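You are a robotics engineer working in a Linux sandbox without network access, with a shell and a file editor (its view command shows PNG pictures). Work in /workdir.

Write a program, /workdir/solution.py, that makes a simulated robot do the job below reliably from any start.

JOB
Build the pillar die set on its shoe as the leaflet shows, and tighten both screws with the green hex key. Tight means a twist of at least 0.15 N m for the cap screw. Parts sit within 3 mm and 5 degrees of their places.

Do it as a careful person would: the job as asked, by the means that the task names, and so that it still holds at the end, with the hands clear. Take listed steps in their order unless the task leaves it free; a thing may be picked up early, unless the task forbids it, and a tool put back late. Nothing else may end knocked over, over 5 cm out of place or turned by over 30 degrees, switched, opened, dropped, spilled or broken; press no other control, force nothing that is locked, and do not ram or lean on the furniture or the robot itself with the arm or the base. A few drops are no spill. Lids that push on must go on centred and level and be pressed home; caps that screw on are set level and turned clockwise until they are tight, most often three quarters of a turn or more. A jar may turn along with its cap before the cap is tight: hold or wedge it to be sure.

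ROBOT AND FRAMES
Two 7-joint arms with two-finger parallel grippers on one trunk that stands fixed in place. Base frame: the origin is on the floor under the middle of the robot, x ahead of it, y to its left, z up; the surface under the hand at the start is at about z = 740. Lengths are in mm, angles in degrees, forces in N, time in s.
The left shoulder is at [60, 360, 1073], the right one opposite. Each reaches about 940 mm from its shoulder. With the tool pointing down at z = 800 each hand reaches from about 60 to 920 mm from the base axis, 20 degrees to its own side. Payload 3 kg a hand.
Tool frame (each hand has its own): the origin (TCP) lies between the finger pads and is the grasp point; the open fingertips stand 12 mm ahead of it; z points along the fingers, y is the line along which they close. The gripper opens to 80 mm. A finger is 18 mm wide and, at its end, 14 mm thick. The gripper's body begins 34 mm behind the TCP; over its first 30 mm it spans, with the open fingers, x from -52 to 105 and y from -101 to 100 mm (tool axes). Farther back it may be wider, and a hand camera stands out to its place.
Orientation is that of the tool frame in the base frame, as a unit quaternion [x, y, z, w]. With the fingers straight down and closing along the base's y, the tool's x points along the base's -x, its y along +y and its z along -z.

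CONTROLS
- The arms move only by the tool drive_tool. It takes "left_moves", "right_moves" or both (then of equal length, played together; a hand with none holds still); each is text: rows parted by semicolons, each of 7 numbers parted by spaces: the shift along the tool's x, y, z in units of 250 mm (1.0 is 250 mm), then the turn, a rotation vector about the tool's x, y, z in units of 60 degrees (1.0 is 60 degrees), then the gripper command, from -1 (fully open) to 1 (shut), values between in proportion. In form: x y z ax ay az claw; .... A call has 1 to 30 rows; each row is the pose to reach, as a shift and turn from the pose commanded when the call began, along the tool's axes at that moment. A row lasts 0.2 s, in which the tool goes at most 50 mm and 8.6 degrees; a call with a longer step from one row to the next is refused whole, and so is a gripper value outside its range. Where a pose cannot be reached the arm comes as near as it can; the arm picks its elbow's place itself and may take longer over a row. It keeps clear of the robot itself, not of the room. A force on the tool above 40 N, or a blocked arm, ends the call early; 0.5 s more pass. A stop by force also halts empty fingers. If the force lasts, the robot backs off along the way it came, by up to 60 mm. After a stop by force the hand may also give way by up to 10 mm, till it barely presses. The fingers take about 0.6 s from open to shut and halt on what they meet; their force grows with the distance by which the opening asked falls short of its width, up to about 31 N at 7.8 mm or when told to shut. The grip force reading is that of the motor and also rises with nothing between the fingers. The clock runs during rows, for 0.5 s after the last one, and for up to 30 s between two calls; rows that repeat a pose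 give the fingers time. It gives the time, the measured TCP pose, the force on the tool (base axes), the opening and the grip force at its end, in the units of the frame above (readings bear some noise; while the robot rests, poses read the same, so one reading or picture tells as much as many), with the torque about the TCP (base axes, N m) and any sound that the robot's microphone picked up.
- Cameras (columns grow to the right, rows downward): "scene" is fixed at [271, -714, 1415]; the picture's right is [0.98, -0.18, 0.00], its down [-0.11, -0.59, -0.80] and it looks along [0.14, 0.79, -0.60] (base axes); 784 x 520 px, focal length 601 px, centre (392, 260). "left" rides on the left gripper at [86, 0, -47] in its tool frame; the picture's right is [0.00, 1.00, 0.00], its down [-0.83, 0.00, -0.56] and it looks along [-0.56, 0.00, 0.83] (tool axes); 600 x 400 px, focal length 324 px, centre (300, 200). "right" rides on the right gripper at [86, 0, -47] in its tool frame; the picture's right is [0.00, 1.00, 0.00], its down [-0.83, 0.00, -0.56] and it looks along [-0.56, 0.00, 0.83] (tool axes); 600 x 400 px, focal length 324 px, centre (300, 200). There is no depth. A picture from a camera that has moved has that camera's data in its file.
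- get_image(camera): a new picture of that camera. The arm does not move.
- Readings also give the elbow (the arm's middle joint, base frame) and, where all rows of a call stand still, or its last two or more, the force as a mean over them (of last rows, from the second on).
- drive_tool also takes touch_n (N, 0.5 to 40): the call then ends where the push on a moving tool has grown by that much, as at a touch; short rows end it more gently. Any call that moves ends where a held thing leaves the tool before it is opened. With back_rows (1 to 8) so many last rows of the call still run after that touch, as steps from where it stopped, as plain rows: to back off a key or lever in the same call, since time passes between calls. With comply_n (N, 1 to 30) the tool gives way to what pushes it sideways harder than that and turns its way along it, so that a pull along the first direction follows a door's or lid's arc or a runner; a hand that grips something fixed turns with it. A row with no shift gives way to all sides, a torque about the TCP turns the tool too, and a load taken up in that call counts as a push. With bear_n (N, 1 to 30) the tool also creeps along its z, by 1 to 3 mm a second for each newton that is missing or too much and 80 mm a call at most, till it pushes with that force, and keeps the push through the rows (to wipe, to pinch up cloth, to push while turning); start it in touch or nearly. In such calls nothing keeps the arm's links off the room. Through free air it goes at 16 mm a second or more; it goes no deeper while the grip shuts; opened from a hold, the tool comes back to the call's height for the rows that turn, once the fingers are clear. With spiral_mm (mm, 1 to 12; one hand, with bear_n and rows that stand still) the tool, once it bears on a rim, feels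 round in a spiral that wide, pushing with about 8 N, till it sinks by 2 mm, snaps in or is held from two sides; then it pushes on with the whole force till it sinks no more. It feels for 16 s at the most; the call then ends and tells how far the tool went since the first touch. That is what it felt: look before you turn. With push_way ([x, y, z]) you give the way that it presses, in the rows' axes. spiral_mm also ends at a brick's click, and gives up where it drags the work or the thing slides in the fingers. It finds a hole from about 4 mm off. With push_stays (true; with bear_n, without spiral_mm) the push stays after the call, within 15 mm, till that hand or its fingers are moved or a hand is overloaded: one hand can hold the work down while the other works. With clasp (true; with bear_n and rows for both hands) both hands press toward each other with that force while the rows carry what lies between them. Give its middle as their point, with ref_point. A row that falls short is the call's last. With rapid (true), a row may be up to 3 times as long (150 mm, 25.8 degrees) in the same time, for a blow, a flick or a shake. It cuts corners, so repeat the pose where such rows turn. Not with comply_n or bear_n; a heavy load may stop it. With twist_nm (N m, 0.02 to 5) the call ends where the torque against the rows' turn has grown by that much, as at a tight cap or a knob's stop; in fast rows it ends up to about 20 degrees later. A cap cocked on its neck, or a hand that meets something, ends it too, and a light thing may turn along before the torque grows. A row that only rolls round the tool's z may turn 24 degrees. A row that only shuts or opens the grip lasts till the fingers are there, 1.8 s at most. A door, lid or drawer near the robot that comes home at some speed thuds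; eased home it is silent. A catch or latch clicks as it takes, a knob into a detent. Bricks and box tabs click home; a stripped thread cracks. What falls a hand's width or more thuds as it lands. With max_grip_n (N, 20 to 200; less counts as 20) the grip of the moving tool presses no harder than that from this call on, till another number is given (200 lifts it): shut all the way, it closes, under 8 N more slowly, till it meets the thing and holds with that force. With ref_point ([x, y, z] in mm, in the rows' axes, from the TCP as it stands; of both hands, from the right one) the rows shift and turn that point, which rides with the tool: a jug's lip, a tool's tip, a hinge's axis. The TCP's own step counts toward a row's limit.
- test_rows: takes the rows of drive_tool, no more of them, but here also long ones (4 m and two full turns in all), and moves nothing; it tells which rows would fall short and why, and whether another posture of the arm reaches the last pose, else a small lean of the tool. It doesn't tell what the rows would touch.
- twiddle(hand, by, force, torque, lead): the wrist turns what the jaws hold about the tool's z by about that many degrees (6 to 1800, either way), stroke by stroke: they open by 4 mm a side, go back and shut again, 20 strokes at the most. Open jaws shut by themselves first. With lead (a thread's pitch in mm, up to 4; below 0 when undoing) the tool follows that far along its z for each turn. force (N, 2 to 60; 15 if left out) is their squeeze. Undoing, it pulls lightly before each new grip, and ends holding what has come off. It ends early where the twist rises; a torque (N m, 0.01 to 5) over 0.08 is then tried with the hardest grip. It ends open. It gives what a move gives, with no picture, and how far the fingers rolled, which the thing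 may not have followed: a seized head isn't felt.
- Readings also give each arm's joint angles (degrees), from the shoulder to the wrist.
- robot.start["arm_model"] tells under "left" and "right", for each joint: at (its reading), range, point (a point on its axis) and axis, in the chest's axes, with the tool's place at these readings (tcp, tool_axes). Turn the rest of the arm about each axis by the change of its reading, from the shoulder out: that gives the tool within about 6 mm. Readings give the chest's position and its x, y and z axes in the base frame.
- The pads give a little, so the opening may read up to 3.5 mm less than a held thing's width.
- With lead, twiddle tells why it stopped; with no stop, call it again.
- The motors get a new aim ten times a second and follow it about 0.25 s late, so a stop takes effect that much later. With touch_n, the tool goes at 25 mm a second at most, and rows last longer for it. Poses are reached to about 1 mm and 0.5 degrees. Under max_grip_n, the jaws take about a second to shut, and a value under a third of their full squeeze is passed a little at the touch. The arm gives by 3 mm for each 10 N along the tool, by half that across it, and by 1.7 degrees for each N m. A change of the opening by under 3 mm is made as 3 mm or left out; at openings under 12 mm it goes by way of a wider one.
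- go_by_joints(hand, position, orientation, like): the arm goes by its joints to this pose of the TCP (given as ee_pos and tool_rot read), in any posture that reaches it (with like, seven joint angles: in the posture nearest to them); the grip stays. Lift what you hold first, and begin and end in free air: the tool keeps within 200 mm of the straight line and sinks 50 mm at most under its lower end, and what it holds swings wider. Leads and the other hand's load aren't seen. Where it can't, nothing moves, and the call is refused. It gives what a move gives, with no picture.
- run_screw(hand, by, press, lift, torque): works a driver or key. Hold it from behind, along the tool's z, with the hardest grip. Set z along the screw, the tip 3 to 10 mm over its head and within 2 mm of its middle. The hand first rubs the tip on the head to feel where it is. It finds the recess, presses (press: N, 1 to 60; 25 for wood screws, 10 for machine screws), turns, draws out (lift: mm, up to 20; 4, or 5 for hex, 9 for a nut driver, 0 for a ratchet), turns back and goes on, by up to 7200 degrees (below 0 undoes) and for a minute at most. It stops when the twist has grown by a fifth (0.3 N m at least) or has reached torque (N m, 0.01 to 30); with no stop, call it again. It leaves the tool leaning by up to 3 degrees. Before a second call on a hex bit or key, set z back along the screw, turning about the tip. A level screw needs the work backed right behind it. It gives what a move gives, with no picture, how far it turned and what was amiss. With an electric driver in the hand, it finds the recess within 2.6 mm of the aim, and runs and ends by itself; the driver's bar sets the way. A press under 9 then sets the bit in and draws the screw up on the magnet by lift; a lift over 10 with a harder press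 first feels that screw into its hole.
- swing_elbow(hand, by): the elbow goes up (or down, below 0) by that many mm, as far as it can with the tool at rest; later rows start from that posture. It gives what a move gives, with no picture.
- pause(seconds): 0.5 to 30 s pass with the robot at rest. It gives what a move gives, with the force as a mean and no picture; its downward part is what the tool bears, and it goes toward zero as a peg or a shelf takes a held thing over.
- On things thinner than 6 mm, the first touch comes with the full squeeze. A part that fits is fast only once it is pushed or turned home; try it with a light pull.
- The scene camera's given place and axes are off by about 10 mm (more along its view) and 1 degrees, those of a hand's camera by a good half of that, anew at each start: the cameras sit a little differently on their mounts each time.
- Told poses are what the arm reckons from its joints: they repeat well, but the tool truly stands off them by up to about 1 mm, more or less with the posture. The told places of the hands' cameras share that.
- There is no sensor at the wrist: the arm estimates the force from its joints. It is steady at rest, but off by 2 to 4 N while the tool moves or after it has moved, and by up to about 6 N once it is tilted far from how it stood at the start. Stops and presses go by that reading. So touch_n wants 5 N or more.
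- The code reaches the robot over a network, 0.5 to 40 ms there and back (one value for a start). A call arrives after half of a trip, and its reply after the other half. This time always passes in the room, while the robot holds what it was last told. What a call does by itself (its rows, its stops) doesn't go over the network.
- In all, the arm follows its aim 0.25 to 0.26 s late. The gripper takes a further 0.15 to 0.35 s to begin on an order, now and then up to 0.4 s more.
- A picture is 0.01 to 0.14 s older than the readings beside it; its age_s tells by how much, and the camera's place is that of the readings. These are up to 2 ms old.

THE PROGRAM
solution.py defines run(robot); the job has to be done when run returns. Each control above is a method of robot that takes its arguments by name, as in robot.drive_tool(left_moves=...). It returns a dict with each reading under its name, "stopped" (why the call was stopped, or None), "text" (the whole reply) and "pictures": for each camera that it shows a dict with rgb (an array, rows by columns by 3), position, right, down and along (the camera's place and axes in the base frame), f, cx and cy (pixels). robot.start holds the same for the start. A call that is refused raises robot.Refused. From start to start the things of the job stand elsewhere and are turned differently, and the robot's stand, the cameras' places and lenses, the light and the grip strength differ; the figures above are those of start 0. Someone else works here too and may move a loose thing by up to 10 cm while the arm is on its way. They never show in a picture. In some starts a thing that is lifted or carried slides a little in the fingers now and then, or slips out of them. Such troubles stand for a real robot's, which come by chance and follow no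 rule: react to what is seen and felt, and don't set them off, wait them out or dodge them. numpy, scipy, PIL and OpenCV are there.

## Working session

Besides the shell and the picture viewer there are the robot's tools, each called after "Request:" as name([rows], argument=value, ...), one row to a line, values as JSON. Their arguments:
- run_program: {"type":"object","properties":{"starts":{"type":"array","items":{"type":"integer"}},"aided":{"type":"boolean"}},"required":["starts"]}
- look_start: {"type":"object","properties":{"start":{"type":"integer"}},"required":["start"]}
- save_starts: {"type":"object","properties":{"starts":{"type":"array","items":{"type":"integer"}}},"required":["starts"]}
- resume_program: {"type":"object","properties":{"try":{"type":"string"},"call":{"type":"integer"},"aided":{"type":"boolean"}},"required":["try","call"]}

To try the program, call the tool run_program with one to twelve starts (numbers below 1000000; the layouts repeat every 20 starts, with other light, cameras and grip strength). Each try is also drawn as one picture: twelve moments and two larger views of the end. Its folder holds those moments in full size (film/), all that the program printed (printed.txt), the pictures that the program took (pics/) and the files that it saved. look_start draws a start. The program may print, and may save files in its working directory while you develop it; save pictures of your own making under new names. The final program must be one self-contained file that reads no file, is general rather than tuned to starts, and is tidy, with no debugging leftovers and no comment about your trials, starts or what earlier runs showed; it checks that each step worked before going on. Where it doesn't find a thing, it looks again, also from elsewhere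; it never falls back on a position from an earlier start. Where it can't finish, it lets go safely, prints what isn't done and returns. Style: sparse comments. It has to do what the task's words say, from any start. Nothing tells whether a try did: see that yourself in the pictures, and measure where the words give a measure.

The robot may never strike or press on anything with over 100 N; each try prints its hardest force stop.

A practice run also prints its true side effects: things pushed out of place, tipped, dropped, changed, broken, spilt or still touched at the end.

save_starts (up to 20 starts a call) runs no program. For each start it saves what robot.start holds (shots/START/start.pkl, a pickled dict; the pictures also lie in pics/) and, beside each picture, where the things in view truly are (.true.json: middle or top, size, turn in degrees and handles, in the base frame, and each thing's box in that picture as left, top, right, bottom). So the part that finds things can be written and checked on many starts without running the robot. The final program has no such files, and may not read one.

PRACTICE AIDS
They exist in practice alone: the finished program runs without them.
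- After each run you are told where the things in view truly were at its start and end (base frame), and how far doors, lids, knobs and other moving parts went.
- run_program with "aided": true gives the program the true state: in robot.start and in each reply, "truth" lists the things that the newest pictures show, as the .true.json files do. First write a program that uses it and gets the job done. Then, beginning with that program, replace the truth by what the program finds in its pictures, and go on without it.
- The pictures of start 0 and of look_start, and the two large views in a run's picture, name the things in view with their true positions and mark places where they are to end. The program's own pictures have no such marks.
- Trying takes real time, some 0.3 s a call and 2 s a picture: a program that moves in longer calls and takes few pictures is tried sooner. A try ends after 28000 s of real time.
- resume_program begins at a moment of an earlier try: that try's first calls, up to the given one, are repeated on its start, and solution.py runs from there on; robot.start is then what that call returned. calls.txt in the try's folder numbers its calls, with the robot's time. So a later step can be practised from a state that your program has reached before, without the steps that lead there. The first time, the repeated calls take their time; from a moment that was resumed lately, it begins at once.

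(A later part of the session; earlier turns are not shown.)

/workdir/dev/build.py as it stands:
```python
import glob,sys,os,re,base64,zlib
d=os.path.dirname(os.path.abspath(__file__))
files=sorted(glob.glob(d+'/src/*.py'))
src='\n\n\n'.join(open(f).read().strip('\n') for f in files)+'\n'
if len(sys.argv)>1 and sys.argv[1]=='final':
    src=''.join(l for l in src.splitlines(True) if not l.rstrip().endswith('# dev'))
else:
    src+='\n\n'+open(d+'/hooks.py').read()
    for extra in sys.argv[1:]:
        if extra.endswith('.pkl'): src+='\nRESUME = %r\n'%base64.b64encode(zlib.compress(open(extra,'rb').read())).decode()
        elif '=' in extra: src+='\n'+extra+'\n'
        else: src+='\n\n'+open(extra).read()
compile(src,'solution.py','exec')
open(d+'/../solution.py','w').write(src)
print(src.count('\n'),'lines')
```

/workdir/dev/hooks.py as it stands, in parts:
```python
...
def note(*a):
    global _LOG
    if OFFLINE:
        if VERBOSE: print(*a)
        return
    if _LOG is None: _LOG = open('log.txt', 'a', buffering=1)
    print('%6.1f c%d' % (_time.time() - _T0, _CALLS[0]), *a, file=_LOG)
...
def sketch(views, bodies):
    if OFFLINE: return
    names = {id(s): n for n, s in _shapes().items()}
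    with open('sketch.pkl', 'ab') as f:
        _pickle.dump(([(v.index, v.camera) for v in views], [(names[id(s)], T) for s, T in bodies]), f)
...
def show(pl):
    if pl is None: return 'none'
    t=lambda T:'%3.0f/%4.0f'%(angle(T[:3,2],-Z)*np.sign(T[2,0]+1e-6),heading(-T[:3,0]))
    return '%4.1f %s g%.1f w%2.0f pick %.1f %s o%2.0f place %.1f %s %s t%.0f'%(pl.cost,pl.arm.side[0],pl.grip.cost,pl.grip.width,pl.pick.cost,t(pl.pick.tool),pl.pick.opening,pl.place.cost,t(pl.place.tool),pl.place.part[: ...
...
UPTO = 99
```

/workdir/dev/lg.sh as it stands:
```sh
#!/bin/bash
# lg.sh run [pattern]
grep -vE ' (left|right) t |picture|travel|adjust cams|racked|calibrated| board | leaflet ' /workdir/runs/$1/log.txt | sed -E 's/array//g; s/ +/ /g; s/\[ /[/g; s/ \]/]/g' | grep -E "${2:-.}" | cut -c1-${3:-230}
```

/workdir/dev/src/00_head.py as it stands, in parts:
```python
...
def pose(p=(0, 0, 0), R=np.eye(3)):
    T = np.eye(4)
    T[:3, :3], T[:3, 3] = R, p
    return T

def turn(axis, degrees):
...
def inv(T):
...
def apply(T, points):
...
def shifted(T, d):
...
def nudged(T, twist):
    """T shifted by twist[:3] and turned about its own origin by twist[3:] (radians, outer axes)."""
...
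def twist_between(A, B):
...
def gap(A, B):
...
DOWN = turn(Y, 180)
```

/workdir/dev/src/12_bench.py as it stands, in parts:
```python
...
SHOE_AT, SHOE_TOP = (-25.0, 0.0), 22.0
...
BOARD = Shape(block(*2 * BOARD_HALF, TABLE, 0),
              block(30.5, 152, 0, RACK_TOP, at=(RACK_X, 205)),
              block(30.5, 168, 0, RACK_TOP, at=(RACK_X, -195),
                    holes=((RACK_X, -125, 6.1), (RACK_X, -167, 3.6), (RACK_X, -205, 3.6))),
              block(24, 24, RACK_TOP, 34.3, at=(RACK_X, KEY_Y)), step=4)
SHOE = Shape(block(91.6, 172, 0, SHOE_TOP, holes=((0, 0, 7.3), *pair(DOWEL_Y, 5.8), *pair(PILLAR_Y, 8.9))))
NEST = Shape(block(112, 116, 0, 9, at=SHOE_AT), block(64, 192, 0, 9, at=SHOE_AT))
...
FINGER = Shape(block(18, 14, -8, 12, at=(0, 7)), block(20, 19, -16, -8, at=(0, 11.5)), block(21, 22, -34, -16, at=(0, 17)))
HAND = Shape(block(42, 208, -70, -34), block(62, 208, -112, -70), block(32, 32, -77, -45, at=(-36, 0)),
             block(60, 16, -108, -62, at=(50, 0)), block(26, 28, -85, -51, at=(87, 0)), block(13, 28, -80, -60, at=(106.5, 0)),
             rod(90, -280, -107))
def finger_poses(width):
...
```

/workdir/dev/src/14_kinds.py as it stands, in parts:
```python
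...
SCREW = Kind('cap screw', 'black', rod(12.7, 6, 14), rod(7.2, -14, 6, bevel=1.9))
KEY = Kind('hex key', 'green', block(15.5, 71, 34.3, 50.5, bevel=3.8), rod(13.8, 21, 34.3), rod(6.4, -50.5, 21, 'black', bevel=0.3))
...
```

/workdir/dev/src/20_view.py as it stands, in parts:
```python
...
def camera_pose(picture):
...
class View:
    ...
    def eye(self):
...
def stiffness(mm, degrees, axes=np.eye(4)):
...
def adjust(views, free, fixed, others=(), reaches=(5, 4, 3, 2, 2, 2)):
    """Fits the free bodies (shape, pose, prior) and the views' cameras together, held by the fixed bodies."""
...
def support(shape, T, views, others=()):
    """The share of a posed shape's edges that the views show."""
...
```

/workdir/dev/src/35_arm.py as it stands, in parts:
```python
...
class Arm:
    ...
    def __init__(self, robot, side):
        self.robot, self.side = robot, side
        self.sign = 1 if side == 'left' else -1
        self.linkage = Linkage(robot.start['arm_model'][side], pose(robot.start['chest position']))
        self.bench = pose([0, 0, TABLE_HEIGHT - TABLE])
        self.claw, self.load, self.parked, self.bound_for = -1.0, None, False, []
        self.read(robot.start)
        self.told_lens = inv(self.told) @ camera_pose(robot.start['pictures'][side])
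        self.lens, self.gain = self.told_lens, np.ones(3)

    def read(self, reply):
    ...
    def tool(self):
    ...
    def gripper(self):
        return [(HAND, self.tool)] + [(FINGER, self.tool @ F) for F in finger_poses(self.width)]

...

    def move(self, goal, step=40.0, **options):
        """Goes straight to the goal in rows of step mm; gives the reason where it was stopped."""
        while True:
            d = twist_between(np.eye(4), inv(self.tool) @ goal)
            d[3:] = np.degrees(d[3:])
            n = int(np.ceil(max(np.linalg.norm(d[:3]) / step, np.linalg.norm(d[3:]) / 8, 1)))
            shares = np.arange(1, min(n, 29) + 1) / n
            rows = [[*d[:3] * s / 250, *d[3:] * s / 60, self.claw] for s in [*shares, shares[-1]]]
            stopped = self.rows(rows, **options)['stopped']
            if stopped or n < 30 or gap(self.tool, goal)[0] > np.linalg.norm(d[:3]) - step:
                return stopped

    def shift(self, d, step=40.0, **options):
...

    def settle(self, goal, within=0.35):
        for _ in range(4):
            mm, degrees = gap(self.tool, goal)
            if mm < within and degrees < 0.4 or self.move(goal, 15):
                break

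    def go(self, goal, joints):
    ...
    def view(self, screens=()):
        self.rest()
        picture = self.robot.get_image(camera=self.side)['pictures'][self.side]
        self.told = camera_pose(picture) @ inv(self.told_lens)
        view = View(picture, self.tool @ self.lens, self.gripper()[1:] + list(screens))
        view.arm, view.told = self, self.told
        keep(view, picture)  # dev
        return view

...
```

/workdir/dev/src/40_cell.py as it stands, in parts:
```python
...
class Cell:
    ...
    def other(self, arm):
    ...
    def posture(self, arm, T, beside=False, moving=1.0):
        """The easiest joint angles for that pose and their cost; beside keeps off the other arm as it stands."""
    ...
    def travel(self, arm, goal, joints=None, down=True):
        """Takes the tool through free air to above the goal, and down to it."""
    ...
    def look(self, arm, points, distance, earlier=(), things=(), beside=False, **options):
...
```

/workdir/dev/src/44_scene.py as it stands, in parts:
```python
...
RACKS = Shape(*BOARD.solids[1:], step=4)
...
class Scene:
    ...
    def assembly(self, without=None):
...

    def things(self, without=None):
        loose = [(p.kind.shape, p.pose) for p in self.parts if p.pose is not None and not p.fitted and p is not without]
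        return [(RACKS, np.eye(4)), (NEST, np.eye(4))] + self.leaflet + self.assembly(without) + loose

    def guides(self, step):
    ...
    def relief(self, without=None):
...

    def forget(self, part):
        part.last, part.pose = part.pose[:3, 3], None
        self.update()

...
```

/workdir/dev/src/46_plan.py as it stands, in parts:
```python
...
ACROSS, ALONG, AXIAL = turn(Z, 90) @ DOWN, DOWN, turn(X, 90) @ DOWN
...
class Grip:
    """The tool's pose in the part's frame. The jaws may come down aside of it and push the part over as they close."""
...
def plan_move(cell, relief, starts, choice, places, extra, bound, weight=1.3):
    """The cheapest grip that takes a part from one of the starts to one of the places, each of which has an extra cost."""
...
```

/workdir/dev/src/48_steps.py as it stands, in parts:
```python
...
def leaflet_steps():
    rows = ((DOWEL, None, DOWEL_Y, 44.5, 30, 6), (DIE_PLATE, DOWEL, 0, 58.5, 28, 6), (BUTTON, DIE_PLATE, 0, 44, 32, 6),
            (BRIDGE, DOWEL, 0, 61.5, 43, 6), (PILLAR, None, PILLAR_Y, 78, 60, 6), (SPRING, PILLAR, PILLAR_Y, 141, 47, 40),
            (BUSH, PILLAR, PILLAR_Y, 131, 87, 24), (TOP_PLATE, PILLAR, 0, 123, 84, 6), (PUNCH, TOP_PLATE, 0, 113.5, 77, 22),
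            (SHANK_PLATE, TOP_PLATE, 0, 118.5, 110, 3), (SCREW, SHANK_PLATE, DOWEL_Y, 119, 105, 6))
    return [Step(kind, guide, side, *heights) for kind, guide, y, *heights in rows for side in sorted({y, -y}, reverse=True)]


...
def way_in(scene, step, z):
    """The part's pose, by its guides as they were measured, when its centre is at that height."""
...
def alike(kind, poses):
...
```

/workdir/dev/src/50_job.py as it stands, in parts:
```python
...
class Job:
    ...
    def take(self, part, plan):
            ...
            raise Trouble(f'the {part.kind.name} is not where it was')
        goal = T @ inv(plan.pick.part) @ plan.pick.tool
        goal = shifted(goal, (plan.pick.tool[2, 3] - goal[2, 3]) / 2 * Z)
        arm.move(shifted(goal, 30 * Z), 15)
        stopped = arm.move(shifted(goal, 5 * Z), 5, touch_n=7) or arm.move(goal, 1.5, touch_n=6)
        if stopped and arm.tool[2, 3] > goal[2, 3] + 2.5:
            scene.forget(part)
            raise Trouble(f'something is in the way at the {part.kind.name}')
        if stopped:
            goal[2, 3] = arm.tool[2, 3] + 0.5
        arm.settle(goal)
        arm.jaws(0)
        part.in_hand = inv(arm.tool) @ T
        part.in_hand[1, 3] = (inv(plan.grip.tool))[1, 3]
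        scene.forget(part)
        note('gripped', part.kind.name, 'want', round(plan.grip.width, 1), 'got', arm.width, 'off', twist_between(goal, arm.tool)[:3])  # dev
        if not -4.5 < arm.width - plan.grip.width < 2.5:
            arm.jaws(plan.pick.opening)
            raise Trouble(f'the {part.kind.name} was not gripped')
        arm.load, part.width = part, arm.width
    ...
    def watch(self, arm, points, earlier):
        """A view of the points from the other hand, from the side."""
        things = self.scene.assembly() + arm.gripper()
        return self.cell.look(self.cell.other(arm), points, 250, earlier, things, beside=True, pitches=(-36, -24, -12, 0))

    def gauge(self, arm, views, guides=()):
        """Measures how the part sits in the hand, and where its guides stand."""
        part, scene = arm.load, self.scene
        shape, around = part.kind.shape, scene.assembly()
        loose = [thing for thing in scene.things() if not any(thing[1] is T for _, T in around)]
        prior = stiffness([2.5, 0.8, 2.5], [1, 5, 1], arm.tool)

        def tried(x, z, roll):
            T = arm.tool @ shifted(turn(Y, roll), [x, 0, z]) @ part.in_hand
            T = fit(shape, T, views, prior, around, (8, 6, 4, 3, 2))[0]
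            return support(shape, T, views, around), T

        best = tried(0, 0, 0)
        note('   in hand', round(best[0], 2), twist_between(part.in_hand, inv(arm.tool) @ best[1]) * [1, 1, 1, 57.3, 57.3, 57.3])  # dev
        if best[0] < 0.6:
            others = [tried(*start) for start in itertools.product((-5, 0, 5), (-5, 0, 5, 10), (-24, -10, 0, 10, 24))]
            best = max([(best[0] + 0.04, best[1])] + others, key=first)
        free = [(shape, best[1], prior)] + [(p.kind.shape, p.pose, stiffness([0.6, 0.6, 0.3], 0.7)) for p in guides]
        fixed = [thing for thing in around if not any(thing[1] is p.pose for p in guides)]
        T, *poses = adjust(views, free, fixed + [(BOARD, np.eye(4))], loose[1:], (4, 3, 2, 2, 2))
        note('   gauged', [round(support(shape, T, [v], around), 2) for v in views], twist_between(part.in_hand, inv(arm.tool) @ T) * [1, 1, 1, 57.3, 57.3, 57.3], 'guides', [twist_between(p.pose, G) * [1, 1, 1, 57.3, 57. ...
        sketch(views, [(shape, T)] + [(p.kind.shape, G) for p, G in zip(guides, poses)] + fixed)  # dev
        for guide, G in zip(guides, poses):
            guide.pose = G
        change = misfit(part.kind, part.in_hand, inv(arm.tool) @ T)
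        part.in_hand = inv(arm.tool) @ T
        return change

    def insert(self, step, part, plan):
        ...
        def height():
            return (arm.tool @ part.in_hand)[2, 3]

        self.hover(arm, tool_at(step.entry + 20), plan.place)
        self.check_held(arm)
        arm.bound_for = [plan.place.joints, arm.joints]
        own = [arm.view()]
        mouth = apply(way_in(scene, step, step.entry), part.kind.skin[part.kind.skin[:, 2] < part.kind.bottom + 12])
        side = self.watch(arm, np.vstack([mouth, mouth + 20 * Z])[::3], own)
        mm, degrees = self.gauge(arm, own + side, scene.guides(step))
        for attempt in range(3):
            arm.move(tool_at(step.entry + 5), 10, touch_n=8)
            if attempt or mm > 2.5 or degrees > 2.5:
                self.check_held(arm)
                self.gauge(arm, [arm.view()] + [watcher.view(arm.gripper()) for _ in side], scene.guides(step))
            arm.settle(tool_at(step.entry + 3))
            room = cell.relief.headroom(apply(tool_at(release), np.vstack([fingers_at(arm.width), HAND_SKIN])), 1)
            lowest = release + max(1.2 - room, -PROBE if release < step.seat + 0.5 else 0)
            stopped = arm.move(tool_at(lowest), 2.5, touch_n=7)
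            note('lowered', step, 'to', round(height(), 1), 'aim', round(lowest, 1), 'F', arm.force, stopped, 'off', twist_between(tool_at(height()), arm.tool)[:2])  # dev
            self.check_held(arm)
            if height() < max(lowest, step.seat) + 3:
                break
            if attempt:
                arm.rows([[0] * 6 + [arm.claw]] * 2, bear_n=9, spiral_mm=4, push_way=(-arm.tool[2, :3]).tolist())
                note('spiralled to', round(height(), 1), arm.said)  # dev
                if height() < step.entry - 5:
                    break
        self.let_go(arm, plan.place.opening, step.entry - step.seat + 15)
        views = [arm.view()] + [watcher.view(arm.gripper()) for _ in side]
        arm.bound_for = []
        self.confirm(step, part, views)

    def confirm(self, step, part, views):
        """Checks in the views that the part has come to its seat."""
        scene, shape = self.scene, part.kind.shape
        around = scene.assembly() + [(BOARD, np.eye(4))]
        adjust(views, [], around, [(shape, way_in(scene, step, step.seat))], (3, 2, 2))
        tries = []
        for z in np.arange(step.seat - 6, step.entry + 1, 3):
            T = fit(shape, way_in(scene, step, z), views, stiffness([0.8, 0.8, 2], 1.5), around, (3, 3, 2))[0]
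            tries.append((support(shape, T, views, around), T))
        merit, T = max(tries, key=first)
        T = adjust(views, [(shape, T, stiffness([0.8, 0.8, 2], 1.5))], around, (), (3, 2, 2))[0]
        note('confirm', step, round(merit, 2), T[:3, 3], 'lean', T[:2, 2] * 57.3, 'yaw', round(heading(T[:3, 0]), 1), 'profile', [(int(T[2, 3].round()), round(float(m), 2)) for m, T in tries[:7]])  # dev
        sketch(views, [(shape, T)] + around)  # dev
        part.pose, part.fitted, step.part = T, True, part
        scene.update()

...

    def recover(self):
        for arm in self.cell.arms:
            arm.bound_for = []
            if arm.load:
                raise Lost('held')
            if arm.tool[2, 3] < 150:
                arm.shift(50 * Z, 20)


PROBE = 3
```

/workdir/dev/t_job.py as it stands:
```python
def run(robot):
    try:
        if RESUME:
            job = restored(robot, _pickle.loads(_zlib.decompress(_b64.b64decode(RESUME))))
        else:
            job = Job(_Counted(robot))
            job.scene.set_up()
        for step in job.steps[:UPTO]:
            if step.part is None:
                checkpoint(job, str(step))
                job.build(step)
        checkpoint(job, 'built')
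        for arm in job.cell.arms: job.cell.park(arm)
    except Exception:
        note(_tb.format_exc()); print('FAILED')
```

```bash
cd /workdir/dev && python3 - <<'EOF'
p='src/35_arm.py';s=open(p).read()
s=s.replace("self.told = camera_pose(picture) @ inv(self.told_lens)","self.told = pose(self.told[:3, 3], (camera_pose(picture) @ inv(self.told_lens))[:3, :3])")
s=s.replace("self.claw, self.load, self.parked, self.bound_for = -1.0, None, False, []","self.claw, self.load, self.parked, self.bound_for, self.aim = -1.0, None, False, [], np.eye(4)")
s=s.replace('''        while True:
            d = twist_between(np.eye(4), inv(self.tool) @ goal)
''','''        while True:
            here, self.aim = self.steadied(), goal
            d = twist_between(np.eye(4), inv(here) @ goal)
''')
s=s.replace('''    def move(self, goal''','''    def steadied(self):
        """The tool's pose, with the scatter of its last arrival halved."""
        mm, degrees = gap(self.tool, self.aim)
        return nudged(self.tool, twist_between(self.tool, self.aim) / 2) if mm < 1.2 and degrees < 0.7 else self.tool

    def move(self, goal''')
a=s.index('    def settle');b=s.index('    def go(')
s=s[:a]+s[b:]
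s=s.replace("return [(HAND, self.tool)] + [(FINGER, self.tool @ F) for F in finger_poses(self.width)]","return [(HAND, self.tool)] + [(FINGER, self.tool @ F) for F in finger_poses(self.width + 5.5 * bool(self.load))]")
open(p,'w').write(s)
p='src/48_steps.py';s=open(p).read()
s=s.replace("44.5, 30, 6)","44.5, 30.5, 6)").replace("58.5, 28, 6)","59, 28, 6)").replace("61.5, 43, 6)","62, 43, 6)")
open(p,'w').write(s)
p='src/44_scene.py';s=open(p).read()
s=s.replace('''    def forget(self''','''    def refit(self, views, newcomers=()):
        """Fits the assembly's parts and some new bodies (shape, pose, prior) to the views; gives the new bodies' poses."""
        fitted = [p for p in self.parts if p.fitted]
        free = [(p.kind.shape, p.pose, stiffness([0.5, 0.5, 0.1], 1 if p.kind.round else 0.5)) for p in fitted]
        fixed = [(SHOE, self.shoe), (BOARD, np.eye(4))]
        poses = adjust(views, [*newcomers, *free], fixed, self.things()[1:3] + self.loose(), (4, 3, 2, 2, 2))
        note('   refit', [(p.kind.name[-6:], round(gap(p.pose, T)[0], 1), round(gap(p.pose, T)[1], 1)) for p, T in zip(fitted, poses[len(newcomers):]) if max(gap(p.pose, T)) > 0.7])  # dev
        sketch(views, [(b[0], T) for b, T in zip([*newcomers, *free], poses)] + fixed)  # dev
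        for part, T in zip(fitted, poses[len(newcomers):]):
            part.pose = T
        return poses[:len(newcomers)]

    def forget(self''')
s=s.replace('''    def things(self, without=None):
        loose = [(p.kind.shape, p.pose) for p in self.parts if p.pose is not None and not p.fitted and p is not without]
        return [(RACKS, np.eye(4)), (NEST, np.eye(4))] + self.leaflet + self.assembly(without) + loose
''','''    def loose(self, without=None):
        return [(p.kind.shape, p.pose) for p in self.parts if p.pose is not None and not p.fitted and p is not without]

    def things(self, without=None):
        return [(RACKS, np.eye(4)), (NEST, np.eye(4))] + self.leaflet + self.assembly(without) + self.loose(without)
''')
s=s.replace("self.things()[1:3] + self.loose()","[(NEST, np.eye(4))] + self.loose()")
open(p,'w').write(s)

p='src/50_job.py';s=open(p).read()
s=s.replace('''        if stopped:
            goal[2, 3] = arm.tool[2, 3] + 0.5
        arm.settle(goal)
''','''        if stopped:
            arm.move(shifted(goal, (arm.tool[2, 3] + 0.5 - goal[2, 3]) * Z))
''')
s=s.replace('''        return self.cell.look(self.cell.other(arm), points, 250, earlier, things, beside=True, pitches=(-36, -24, -12, 0))
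''','''        for distance in (205, 250, 310):
            views = self.cell.look(self.cell.other(arm), points, distance, earlier, things, beside=True, pitches=(-36, -24, -12, 0))
            if views:
                return views
        return []
''')
s=s.replace("def gauge(self, arm, views, guides=()):","def gauge(self, arm, views):")
s=s.replace("        loose = [thing for thing in scene.things() if not any(thing[1] is T for _, T in around)]\n","")
a=s.index("        free = [(shape, best[1], prior)]");b=s.index("        change = misfit")
s=s[:a]+'''        T, = scene.refit(views, [(shape, best[1], prior)])
        note('   gauged', [round(support(shape, T, [v], around), 2) for v in views], twist_between(part.in_hand, inv(arm.tool) @ T) * [1, 1, 1, 57.3, 57.3, 57.3])  # dev
'''+s[b:]
s=s.replace(", scene.guides(step))\n        for attempt",")\n        for attempt").replace("for _ in side], scene.guides(step))","for _ in side])")
s=s.replace('''            arm.move(tool_at(step.entry + 5), 10, touch_n=8)
''','''            arm.move(tool_at(step.entry + 7), 10, touch_n=8)
''')
s=s.replace("            arm.settle(tool_at(step.entry + 3))\n","            arm.move(tool_at(step.entry + 3), 4)\n")
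s=s.replace("note('spiralled to', round(height(), 1), arm.said)","note('spiralled to', round(height(), 1), arm.said.splitlines()[-4], arm.said.splitlines()[-1])")
s=s.replace("round(lowest, 1), 'F', arm.force, stopped,","round(lowest, 1), 'F', arm.force, bool(stopped),")
s=s.replace('''        T = adjust(views, [(shape, T, stiffness([0.8, 0.8, 2], 1.5))], around, (), (3, 2, 2))[0]
''','''        part.pose = None
        T, = scene.refit(views, [(shape, T, stiffness([0.8, 0.8, 2], 1.5))])
''')
s=s.replace("        sketch(views, [(shape, T)] + around)  # dev\n","")
s=s.replace("adjust(views, [], around, [(shape, way_in(scene, step, step.seat))], (3, 2, 2))","adjust(views, [], around, [(shape, way_in(scene, step, step.seat))], (3, 2))")
s=s.replace('''    def recover(self):''','''    def upright(self, arm, point):
        """The easiest pose with the tool straight down at the point."""
        poses = [shifted(turn(Z, yaw) @ DOWN, point) for yaw in range(-180, 180, 15)]
        postures = [self.cell.posture(arm, T, moving=0.2) for T in poses]
        costs = [cost + (0 if q is None else (q[6] / 70) ** 2) for q, cost in postures]
        return poses[np.argmin(costs)], postures[np.argmin(costs)][0]

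    def take_key(self):
        scene, key = self.scene, self.scene.parts[0]
        places = np.array([shifted(turn(Z, yaw), [*SHOE_AT, 180]) for yaw in range(0, 360, 30)])
        plan = plan_move(self.cell, scene.relief(key), alike(KEY, key.pose), [KEY_GRIP], places, np.zeros(len(places)), 20)
        note('PLAN key', show(plan))  # dev
        self.take(key, plan)
        return plan

    def tighten(self, arm, step):
        key, screw, scene = arm.load, step.part, self.scene
        head = apply(screw.pose, SCREW.top * Z)
        T, joints = self.upright(arm, head + 105 * Z)

        def tool_at(height):
            tip = apply(pose(R=T[:3, :3]) @ key.in_hand, KEY.bottom * Z)
            return pose(apply(screw.pose, SCREW.top * Z) + height * Z - tip, T[:3, :3])

        self.cell.travel(arm, tool_at(15), joints)
        arm.bound_for = [joints + roll * np.eye(7)[6] for roll in (-90, -45, 45, 90)]
        own = [arm.view()]
        side = self.watch(arm, head + np.outer([-4, 0, 10, 20, 40], Z), own)
        self.gauge(arm, own + side)
        for _ in range(4):
            arm.move(tool_at(6), 5, touch_n=8)
            arm.read(self.cell.robot.run_screw(hand=arm.side, by=3600, press=10, lift=5, torque=0.3))
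            note('SCREWED', [l for l in arm.said.splitlines() if not l.startswith(('left_', 'right_', 'chest'))], 'tip', apply(arm.tool @ key.in_hand, KEY.bottom * Z))  # dev
            arm.shift(22 * Z, 6)
            arm.move(tool_at(15))
            views = [arm.view()] + [self.cell.other(arm).view(arm.gripper()) for _ in side]
            screw.fitted, T0, screw.pose = False, screw.pose, None
            self.gauge(arm, views)
            before = T0[2, 3]
            self.confirm(step, screw, views)
            if before - screw.pose[2, 3] < 0.6:
                break
        arm.bound_for = []

    def recover(self):''')
s=s.replace("PROBE = 3","PROBE = 3\nKEY_GRIP = Grip(shifted(ACROSS, 42 * Z), 15.5, 0)")
open(p,'w').write(s)
p='t_job.py';s=open(p).read()
s=s.replace("        for arm in job.cell.arms: job","""        if UPTO > 50:
            plan = job.take_key()
            for step in job.steps[-2:]: job.tighten(plan.arm, step)
        for arm in job.cell.arms: job""")
open(p,'w').write(s)
EOF
python3 build.py t_job.py
```

```text
1862 lines
```

Request:
run_program(starts=[0,33])

```text
start 0: the program ran to its end; ended at 1281 s after 708 calls; force stops 0; side effects: pillar key is still touched; picture: runs/013_start0/film.png
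truly, at the start (base frame, mm): guide pillar middle [607.0, 272.0, 809.0], turned -90.0 degrees; dowel middle [607.0, 187.0, 775.0], turned -90.0 degrees; urethane spring middle [551.0, 255.0, 777.0], turned -169.0 degrees; guide bush middle [407.0, 268.0, 767.0], turned -123.0 degrees; guide pillar middle [607.0, 227.0, 809.0], turned -90.0 degrees; dowel middle [607.0, 153.0, 775.0], turned -90.0 degrees; urethane spring middle [487.0, 209.0, 777.0], turned 63.0 degrees; guide bush middle [565.0, 139.0, 767.0], turned -100.0 degrees; die plate middle [372.0, -14.0, 757.0], turned -104.0 degrees; die button middle [387.0, 90.0, 762.0], turned 75.0 degrees; stripper bridge middle [518.0, -290.0, 757.0], turned 58.0 degrees; blue top plate middle [597.0, 10.0, 759.0], turned -90.0 degrees; headed punch middle [387.0, -133.0, 774.0], turned -57.0 degrees; shank plate middle [432.0, -221.0, 771.0], turned -1.0 degrees; cap screw middle [616.0, 121.0, 757.0], turned -75.0 degrees; cap screw middle [627.0, -105.0, 757.0], turned -142.0 degrees
truly, at the end (base frame, mm): guide pillar middle [479.0, -54.0, 811.0], turned -166.0 degrees; urethane spring middle [481.0, 74.0, 799.0], turned -121.0 degrees; guide bush middle [478.0, -54.0, 839.0], turned 160.0 degrees; guide pillar middle [481.0, 74.0, 811.0], turned -137.0 degrees; urethane spring middle [479.0, -54.0, 799.0], turned -2.0 degrees; guide bush middle [482.0, 74.0, 839.0], turned -70.0 degrees; die plate middle [480.0, 11.0, 780.0], turned 89.0 degrees; die button middle [480.0, 10.0, 784.0], turned -43.0 degrees; stripper bridge middle [480.0, 11.0, 795.0], turned 89.0 degrees; blue top plate middle [480.0, 10.0, 837.0], turned -92.0 degrees; shank plate middle [479.0, 9.0, 863.0], turned 86.0 degrees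; cap screw middle [479.0, -17.0, 853.0], turned 43.0 degrees; cap screw middle [480.0, 37.0, 852.0], turned -1.0 degrees; green hex key middle [401.0, -559.0, 1038.0], turned -180.0 degrees; cloth middle [626.0, -670.0, 761.0], its own corners [[536.0, -755.0, 750.0], [536.0, -649.0, 747.0], [704.0, -665.0, 741.0], [638.0, -773.0, 746.0]], 23% lying open

start 33: the program ran to its end; ended at 706 s after 485 calls; force stops 0; side effects: pillar cap is still touched; picture: runs/013_start33/film.png
truly, at the start (base frame, mm): guide pillar middle [557.0, 122.0, 809.0], turned -90.0 degrees; dowel middle [557.0, 37.0, 775.0], turned -90.0 degrees; urethane spring middle [491.0, 148.0, 777.0], turned 30.0 degrees; guide bush middle [435.0, 167.0, 760.0], turned -157.0 degrees; guide pillar middle [557.0, 77.0, 809.0], turned -90.0 degrees; dowel middle [557.0, 3.0, 775.0], turned -90.0 degrees; urethane spring middle [482.0, 16.0, 777.0], turned -111.0 degrees; guide bush middle [349.0, -162.0, 767.0], turned 166.0 degrees; die plate middle [396.0, 56.0, 758.0], turned 47.0 degrees; die button middle [304.0, -21.0, 751.0], turned 90.0 degrees; stripper bridge middle [322.0, -291.0, 757.0], turned 122.0 degrees; blue top plate middle [547.0, -140.0, 759.0], turned -90.0 degrees; headed punch middle [319.0, -396.0, 762.0], turned 33.0 degrees; shank plate middle [445.0, -311.0, 771.0], turned -111.0 degrees; cap screw middle [492.0, -321.0, 757.0], turned 143.0 degrees; cap screw middle [382.0, -338.0, 757.0], turned 120.0 degrees
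truly, at the end (base frame, mm): guide pillar middle [430.0, -204.0, 811.0], turned 137.0 degrees; urethane spring middle [430.0, -205.0, 799.0], turned 53.0 degrees; guide bush middle [431.0, -205.0, 839.0], turned 130.0 degrees; guide pillar middle [430.0, -76.0, 811.0], turned -149.0 degrees; urethane spring middle [430.0, -77.0, 799.0], turned -90.0 degrees; guide bush middle [430.0, -77.0, 839.0], turned 115.0 degrees; die plate middle [430.0, -141.0, 780.0], turned 90.0 degrees; stripper bridge middle [430.0, -141.0, 795.0], turned 91.0 degrees; blue top plate middle [430.0, -141.0, 837.0], turned -90.0 degrees; headed punch middle [431.0, -141.0, 830.0], turned 58.0 degrees; shank plate middle [444.0, -311.0, 793.0], turned -111.0 degrees; cap screw middle [492.0, -321.0, 757.0], turned 143.0 degrees; cap screw middle [382.0, -338.0, 757.0], turned 120.0 degrees; green hex key middle [557.0, -402.0, 818.0], turned 0.0 degrees; die shoe middle [430.0, -140.0, 763.0], turned -90.0 degrees; pillar set board middle [455.0, -140.0, 763.0], turned -90.0 degrees
FAILED
```

```bash
cd /workdir/dev; ./lg.sh 013_start0 '' 190| grep -vE 'spot|CHECK|in hand|refit \[\]' | sed 's/profile.*//'
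```

```text
 120.4 c59 PLAN dowel on the left [102.16 143.14 22.63] fit 1.3 l g0.8 w10 pick 1.0 0/ 60 o24 place 0.3 0/-150 [-25 27 30] t0
 141.6 c64 sighted dowel 0.46 [0.17 0.19 0.02 0.33 -0.27 -0.]
 150.0 c68 gripped dowel want 10 got 9.4 off [0.25 0.01 -0.13]
 184.5 c78 gauged [0.55, 0.59] [1.54 0.2 -1.45 -0.24 -2.69 -0.01]
 191.0 c83 gauged [0.59, 0.56] [-0.06 -0.1 -0.2 0.01 0.33 0.]
 200.7 c85 lowered dowel on the left to 31.5 aim 31.0 F [-0.1 -1.2 -0.6] False off [0.32 0.03]
 218.9 c93 confirm dowel on the left 0.68 [-24.74 27.27 30.13] lean [-0.16 0.42] yaw -0.0 
 219.2 c93 PLAN dowel on the right [102.23 176.94 23.26] fit 1.8 l g0.8 w10 pick 1.2 18/ -45 o24 place 0.6 18/ 135 [-25 -27 30] t0
 229.3 c99 sighted dowel 0.68 [-0.19 0.23 0.03 -0.36 -0.03 0.01]
 238.9 c103 gripped dowel want 10 got 9.4 off [0.01 -0.09 0.29]
 274.3 c114 gauged [0.48, 0.53] [-1.75 -0.83 0.36 1. -1.89 0.34]
 283.4 c117 lowered dowel on the right to 42.5 aim 27.5 F [-0.5 -0.5 -1.9] True off [-0.18 0.03]
 291.0 c122 gauged [0.53, 0.58] [0.21 0.39 -1.03 -0.04 -2.93 -0.01]
 297.8 c124 lowered dowel on the right to 43.8 aim 27.5 F [-1.3 -1.1 -1.] True off [-0.27 0.41]
 312.2 c125 spiralled to 31.1 the left tool went since the first touch: [-1.2, 1.6, -13.1] stopped in row 2 (left hand): it sank and bears again, or is held from two sides; the commanded pos
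 323.8 c133 confirm dowel on the right 0.47 [-25.36 -26.57 29.28] lean [-0. -0.95] yaw -0.0 
 324.8 c133 PLAN die plate [-132.87 -24.21 4.84] fit 3.2 l g1.1 w52 pick 2.8 -19/ 76 o66 place 0.3 0/ -91 [-25 0 28] t0
 331.3 c138 sighted die plate 0.71 [0.21 -0.39 1.12 0.47 -0.15 0.23]
 340.9 c142 gripped die plate want 52 got 51.6 off [-0.34 -0.04 0.23]
 358.7 c151 refit [('dowel', 0.5, 0.7)]
 358.7 c151 gauged [0.7, 0.78] [-0.32 0.56 0.14 0.21 0.31 0.08]
 377.4 c154 lowered die plate to 28.3 aim 25.0 F [-0.4 -2.11 -4.1] True off [0.16 -0.28]
 387.8 c162 refit [('dowel', 0.5, 0.9)]
 387.8 c162 confirm die plate 0.67 [-24.9 0.77 28.01] lean [0.44 -0.02] yaw -0.8 
 390.0 c162 PLAN die button [-118.1 80.1 10.] fit 2.6 l g1.6 w22 pick 1.8 -0/ -18 o36 place 0.8 0/-136 [-25 1 35] t0
 397.6 c166 sighted die button 0.7 [0.28 0.12 0.16 0.4 1.31 0.01]
 406.0 c170 gripped die button want 21.6 got 21.4 off [-0.3 -0.18 -0.38]
 440.9 c180 gauged [0.66, 0.39] [0.6 0.16 -0.04 0.32 -0.3 -0.]
 452.0 c183 lowered die button to 36.1 aim 35.5 F [0.3 -0.9 -1.1] False off [0.34 0.12]
 463.6 c191 refit [('dowel', 0.2, 1.1)]
 463.6 c191 confirm die button 0.71 [-25.3 0.34 32.08] lean [-0.48 -0.09] yaw -1.0 
 466.1 c191 PLAN stripper bridge [12.97 -300.42 5.58] fit 1.5 r g0.7 w28 pick 1.0 -7/ 58 o42 place 0.4 6/ 89 [-25 1 43] t0
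 476.7 c197 sighted stripper bridge 0.75 [-0.2 -0.53 0.05 1.03 0.97 0.22]
 489.5 c201 gripped stripper bridge want 28 got 27.8 off [-0.59 0.02 -0.2]
 514.4 c211 refit [(' plate', 0.7, 0.3)]
 514.4 c211 gauged [0.48, 0.72] [0.44 0.12 0.18 -1.62 0.54 -0.34]
 530.8 c214 lowered stripper bridge to 43.5 aim 40.0 F [1.2 0.7 1.8] True off [0.11 -0.59]
 541.7 c222 confirm stripper bridge 0.67 [-25.11 0.03 43.23] lean [0.3 -0.03] yaw -1.2 
 542.5 c222 PLAN guide pillar on the left [102.19 217.01 56.22] fit 1.3 l g1.0 w16 pick 1.1 0/-105 o30 place 0.2 0/-150 [-25 64 60] t0
 549.4 c227 sighted guide pillar 0.7 [0.19 0.7 0.39 0.97 -0.29 -0.]
 556.7 c231 gripped guide pillar want 16 got 15.6 off [0.13 -0.47 -0.2]
 578.2 c241 refit [('bridge', 0.9, 0.7)]
 578.2 c241 gauged [0.68, 0.66] [-0.51 0.02 -0.76 0.13 -1.22 0.]
 592.1 c244 lowered guide pillar on the left to 59.6 aim 57.0 F [-3.4 -0.09 4.7] False off [0.3 -0.32]
 607.5 c252 confirm guide pillar on the left 0.72 [-24.39 64.05 60.87] lean [-0.04 -0.09] yaw -0.0 
 607.7 c252 PLAN guide pillar on the right [102.12 262.06 56.02] fit 1.3 l g1.0 w16 pick 1.1 -0/ -75 o30 place 0.2 0/-150 [-25 -64 60] t0
 615.0 c258 sighted guide pillar 0.74 [-0. 0.45 0.26 0.84 0.21 -0.]
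 624.0 c262 gripped guide pillar want 16 got 15.6 off [-0.25 -0.54 0.31]
 646.9 c272 gauged [0.63, 0.59] [-0.82 -0.14 -0.68 0.05 -0.69 0.]
 659.4 c275 lowered guide pillar on the right to 59.3 aim 57.0 F [-1.8 -1. 0.7] True off [0.04 -0.79]
 667.9 c283 confirm guide pillar on the right 0.59 [-24.86 -64.28 57.55] lean [-0.21 0.19] yaw -0.0 
 688.0 c283 PLAN spring on the left [46.07 245.07 25.02] fit 3.0 l g1.1 w30 pick 1.2 0/ -93 o44 place 1.8 -0/ -45 [-25 64 69] t0
 706.2 c289 sighted spring 0.7 [0.28 0.51 0.6 -0.55 0.15 -0.]
 715.9 c293 gripped spring want 30 got 29.0 off [0.77 -0.22 0.13]
 732.9 c302 gauged [0.65, 0.63] [-1.11 -0.08 0.23 -0.02 1.08 0.]
 774.6 c306 lowered spring on the left to 68.2 aim 68.8 F [-1.1 -0.6 -0.3] False off [-0.29 0.06]
 785.1 c314 confirm spring on the left 0.7 [-25.5 64.39 47.09] lean [-0.78 0.63] yaw -0.0 
 792.7 c314 PLAN spring on the right [-18.06 199.37 25.04] fit 2.7 l g1.1 w30 pick 1.2 0/ -38 o44 place 1.6 0/-105 [-25 -64 65] t0
 802.2 c318 sighted spring 0.79 [-0.11 -0.54 -0.16 -0.05 0.26 -0.]
 814.6 c322 gripped spring want 30 got 29.2 off [-0.06 0.02 0.03]
 842.2 c331 gauged [0.66, 0.55] [-0.04 0.32 -0.21 -0.42 0.66 0.01]
 873.9 c335 lowered spring on the right to 65.4 aim 65.2 F [-0. -0.7 -0.1] False off [-0.14 0.01]
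 886.5 c343 confirm spring on the right 0.7 [-24.93 -63.96 47.01] lean [0.28 0.91] yaw -0.0 
 887.6 c343 PLAN guide bush on the left [60.15 129.27 15.03] fit 1.0 l g0.8 w24 pick 0.9 -0/-121 o38 place 0.1 1/ -90 [-25 63 87] t1
 895.3 c348 sighted guide bush 0.7 [0.23 0.06 0.66 1.31 -0.98 -0.01]
 905.6 c352 gripped guide bush want 23.6 got 23.7 off [0.49 0.02 -0.34]
 927.7 c360 refit [('dowel', 0.6, 0.8)]
 927.7 c360 gauged [0.6, 0.63] [0.22 0.16 -0.09 -0.04 0.22 -0.]
 965.7 c363 lowered guide bush on the left to 88.0 aim 84.0 F [0.1 0.1 -0.2] True off [0.43 0.06]
 977.8 c371 refit [('pillar', 0.3, 1.3), ('spring', 0.8, 1.3), ('spring', 0.2, 1.1)]
 977.8 c371 confirm guide bush on the left 0.63 [-24.92 64.68 86.22] lean [-0.02 -1.78] yaw 0.0 
 978.2 c371 PLAN guide bush on the right [-98.03 258.17 15.04] fit 1.2 l g0.8 w24 pick 1.0 0/ 30 o38 place 0.3 -0/ -45 [-25 -64 87] t0
 985.7 c375 sighted guide bush 0.62 [0.42 -0.06 0.1 1.24 -1.81 0.01]
 992.9 c379 gripped guide bush want 23.6 got 23.7 off [-0.02 -0.43 0.38]
1022.1 c388 refit [('pillar', 0.2, 0.7), ('spring', 0.8, 1.3), ('e bush', 0.6, 1.1)]
1022.1 c388 gauged [0.61, 0.48] [1.1 0.11 0.15 0.34 4.41 -0.03]
1031.5 c393 refit [('e bush', 0.3, 0.8)]
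1031.5 c393 gauged [0.63, 0.45] [0.14 -0.11 -0.18 -0.36 -0.42 0.02]
1063.8 c395 lowered guide bush on the right to 88.1 aim 84.0 F [0.5 -1.4 -0.9] True off [0.04 0.3]
1074.2 c403 refit [('e bush', 0.2, 0.8)]
1074.2 c403 confirm guide bush on the right 0.57 [-24.92 -64.21 86.96] lean [0.89 -1.51] yaw 0.0 
1075.4 c403 PLAN blue top plate [92.23 -0.12 6.94] fit 6.8 r g2.7 w52 pick 6.5 -6/ 90 o71 place 0.3 -6/ 90 [-25 0 84] t0
1083.9 c408 sighted blue top plate 0.68 [-0.31 -1.66 0.48 0.37 -0.68 -0.01]
1096.3 c412 gripped blue top plate want 52 got 52.0 off [-0.63 0.02 -0.19]
1117.2 c421 refit [('e bush', 0.3, 1.0)]
1117.2 c421 gauged [0.55, 0.73] [-1.19 0.27 0.59 -0.3 0.54 -0.26]
1143.6 c424 lowered blue top plate to 84.9 aim 81.0 F [-0.1 -0. -1.4] True off [0.52 0.66]
1157.5 c432 refit [('pillar', 0.3, 1.0), ('e bush', 0.1, 1.5)]
1157.5 c432 confirm blue top plate 0.72 [-24.46 0.99 85.22] lean [-0.32 0.08] yaw 0.1 
1159.7 c432 PLAN punch [-118.15 -143.33 22.48] fit 3.2 r g2.3 w18 pick 2.5 0/ 16 o32 place 0.6 0/ 15 [-24 1 81] t0
1167.8 c437 sighted punch 0.71 [-0.62 -0.03 0.33 0.23 -1.12 0.]
1177.2 c441 gripped punch want 17.8 got 16.8 off [0.05 -0.43 -0.12]
1202.2 c451 refit [('pillar', 0.2, 0.9), ('spring', 1.1, 0.2), ('e bush', 0.5, 0.8)]
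1202.2 c451 gauged [0.67, 0.68] [-0.19 0.17 -0.18 -0.52 -0.84 -0.01]
1225.2 c454 lowered punch to 80.8 aim 80.7 F [0.1 1.4 1.3] False off [0.31 -0.31]
1238.8 c462 confirm punch 0.56 [-24.04 0.01 77.99] lean [0.36 2.33] yaw 0.1 
1240.4 c462 PLAN shank plate [-73.18 -231.43 19.05] fit 1.1 r g0.7 w30 pick 0.8 -0/ -1 o44 place 0.3 0/ 90 [-24 1 110] t0
1250.8 c467 sighted shank plate 0.59 [-0.67 0.26 1.12 -0.47 -1.6 0.19]
1262.0 c471 gripped shank plate want 30 got 29.9 off [-0.34 -0.82 -0.16]
1293.1 c481 refit [('pillar', 0.3, 1.3), ('pillar', 0.3, 0.7)]
1293.1 c481 gauged [0.55, 0.66] [0.13 -0.5 0.59 -0.36 2.59 0.59]
1303.2 c486 refit [('e bush', 0.3, 0.8)]
1303.2 c486 gauged [0.46, 0.64] [-0.88 0.26 -0.05 0.1 -0.71 -0.4]
1318.6 c488 lowered shank plate to 110.9 aim 109.1 F [0.4 -0.4 3.2] False off [0.02 -0.15]
1336.6 c496 confirm shank plate 0.65 [-24.34 0.02 111.48] lean [0.11 -0.07] yaw -0.5 
1340.3 c496 PLAN cap screw on the left [122.61 -115.01 5.48] SET DOWN 13.8 r g4.9 w15 pick 5.0 0/ 60 o29 place 8.7 0/ 174 [17 -199 5] t82
1354.2 c502 sighted cap screw 0.55 [-0.24 0.37 -0.09 -0.36 -0.04 0.31]
1359.6 c506 gripped cap screw want 15.0 got 13.8 off [0.15 0.13 0.08]
1371.0 c512 gauged [0.58] [1.99 0.47 -0.82 -0.27 -0.31 1.48]
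1405.7 c527 PLAN cap screw on the left [16.31 -197.97 5.48] fit 8.3 l g3.2 w13 pick 5.6 46/-149 o27 place 2.8 -36/-135 [-24 27 111] t0
1417.7 c533 sighted cap screw 0.73 [-0.04 -0.1 0.03 -0.48 0.78 -0.43]
1424.0 c537 gripped cap screw want 12.9 got 12.0 off [0.01 -0.11 -0.08]
1446.6 c546 refit [('pillar', 0.2, 0.8), ('pillar', 0.2, 1.0), ('spring', 0.2, 0.8)]
1446.6 c546 gauged [0.57, 0.6] [0.39 -0.13 -0.33 -1.03 -2.92 0.67]
1456.0 c551 gauged [0.56, 0.5] [0.16 0.08 -0.01 0.25 0.38 -0.17]
1463.0 c553 lowered cap screw on the left to 110.7 aim 111.0 F [0.7 -1.9 1.] False off [0.15 -0.26]
1474.0 c561 confirm cap screw on the left 0.46 [-24.47 27.63 105.29] lean [0.38 1.15] yaw -0.6 
1475.3 c561 PLAN cap screw on the right [110.81 111.03 5.46] SET DOWN 16.2 r g3.7 w 7 pick 7.4 -2/ 47 o12 place 8.8 -2/ 60 [17 233 5] t82
1485.5 c566 sighted cap screw 0.5 [-0.93 -0.93 0.41 0.51 -0.47 -0.45]
1493.1 c570 gripped cap screw want 7.2 got 4.9 off [0.25 -0.02 -0.08]
1504.9 c576 gauged [0.47] [-1.22 -1. -3.7 0.02 18.1 0.72]
1547.3 c595 PLAN cap screw on the right [16.43 233.97 5.47] fit 8.2 l g3.2 w13 pick 5.0 46/ 60 o27 place 3.1 -36/ 135 [-24 -27 111] t0
1553.9 c599 sighted cap screw 0.71 [-0.15 -0.12 0. 0.75 -0.43 0.06]
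1561.5 c603 gripped cap screw want 12.9 got 12.0 off [-0.21 0.1 0.07]
1592.3 c612 refit [('pillar', 0.2, 0.8), (' plate', 0.3, 0.8), ('spring', 0.7, 0.1), ('e bush', 0.4, 1.1)]
1592.3 c612 gauged [0.57, 0.38] [-0.52 -0.3 0.43 -0.87 -2.08 0.59]
1599.9 c615 lowered cap screw on the right to 111.4 aim 111.0 F [-0.4 -1.2 1.5] False off [0.14 -0.15]
1611.4 c623 refit [('spring', 0.3, 1.1), ('e bush', 0.3, 1.1)]
1611.4 c623 confirm cap screw on the right 0.54 [-24.41 -26.54 105.37] lean [1.38 -1.09] yaw -0.3 
1611.5 c623 PLAN key 0.4 r g0.0 w16 pick 0.1 -1/-180 o30 place 0.3 0/ 90 [-25 0 180] t0
1620.2 c628 sighted hex key 0.66 [0.26 -0.1 -0.41 -0.41 0.33 -0.14]
1628.2 c632 gripped hex key want 15.5 got 15.6 off [0.68 -0.18 0.15]
1658.2 c641 refit [(' plate', 0.3, 0.7)]
1658.2 c641 gauged [0.64, 0.72] [-0.02 -0.12 -0.2 -0.89 0.06 1.05]
2042.8 c643 SCREWED ['t: 975.6', 'turned: 634.0'] tip [-25.47 24.97 121.61]
2055.9 c649 refit [(' plate', 0.8, 0.4), (' plate', 0.6, 1.3)]
2055.9 c649 gauged [0.64, 0.76] [0.03 0.18 -0.96 0.29 0.1 -0.76]
2056.5 c649 confirm cap screw on the left 0.57 [-24.92 26.72 102.09] lean [0.33 0.03] yaw -1.6 
2409.2 c651 SCREWED ['t: 1034.5', 'turned: 171.0'] tip [-24.97 27.11 116.77]
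2424.5 c657 gauged [0.68, 0.76] [0.17 0.09 0.04 0.13 0.12 -0.11]
2425.2 c657 confirm cap screw on the left 0.56 [-24.95 26.81 100.19] lean [0.56 -0.03] yaw -1.8 
2696.2 c659 SCREWED ['t: 1079.4', 'turned: 208.0', 'stopped: the twist has grown'] tip [-24.15 27. 110.14]
2727.9 c665 refit [('pillar', 0.4, 1.3), ('pillar', 0.3, 1.2), (' plate', 0.6, 2.5), ('e bush', 0.8, 0.8), (' plate', 0.7, 2.2)]
2727.9 c665 gauged [0.63, 0.75] [-0.2 -0.31 0.41 -0.18 -0.19 0.34]
2728.7 c665 refit [('pillar', 0.4, 1.6), ('e bush', 1.6, 1.2)]
2728.7 c665 confirm cap screw on the left 0.55 [-24.27 26.44 99.34] lean [0.36 0.21] yaw -3.9 
2862.0 c667 SCREWED ['t: 1105.3', 'turned: 5.0', 'stopped: the twist has grown'] tip [-24.33 27.1 109.72]
2889.2 c673 gauged [0.64, 0.73] [0.19 -0.12 -0.07 -0.01 0.04 -0.1]
2889.8 c673 confirm cap screw on the left 0.57 [-24.16 26.38 99.33] lean [0.11 0.28] yaw -4.3 
2916.9 c681 refit [('pillar', 0.2, 0.8), (' screw', 0.8, 0.5)]
2916.9 c681 gauged [0.65, 0.68] [0.1 0.36 0.48 0.58 -0.07 -1.05]
3362.2 c683 SCREWED ['t: 1185.8', 'turned: 0.0', 'stopped: the bit has found no recess'] tip [-25.36 -24.81 118.97]
3371.5 c689 gauged [0.67, 0.66] [0.26 -0.03 -1.1 -0.34 0.07 0.71]
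3372.3 c689 confirm cap screw on the right 0.47 [-27.92 -28.47 104.11] lean [-0.25 -0.77] yaw -4.3 
3565.1 c691 SCREWED ['t: 1249.1', 'turned: 679.0'] tip [-28.24 -28.17 122.26]
3576.3 c697 gauged [0.61, 0.67] [-0.24 0.14 0.76 0.28 0.1 -0.56]
3577.1 c697 confirm cap screw on the right 0.62 [-26.93 -27.69 101.77] lean [1.18 0.12] yaw -4.3 
3628.1 c699 SCREWED ['t: 1269.0', 'turned: 0.0', 'stopped: the bit has found no recess'] tip [-27.09 -27.01 118.3]
3635.9 c705 gauged [0.67, 0.7] [-0.04 -0.17 -0.62 -0.19 0.38 0.49]
3636.6 c705 confirm cap screw on the right 0.62 [-27.07 -27.84 101.46] lean [1.6 -0.41] yaw -4.1 
```

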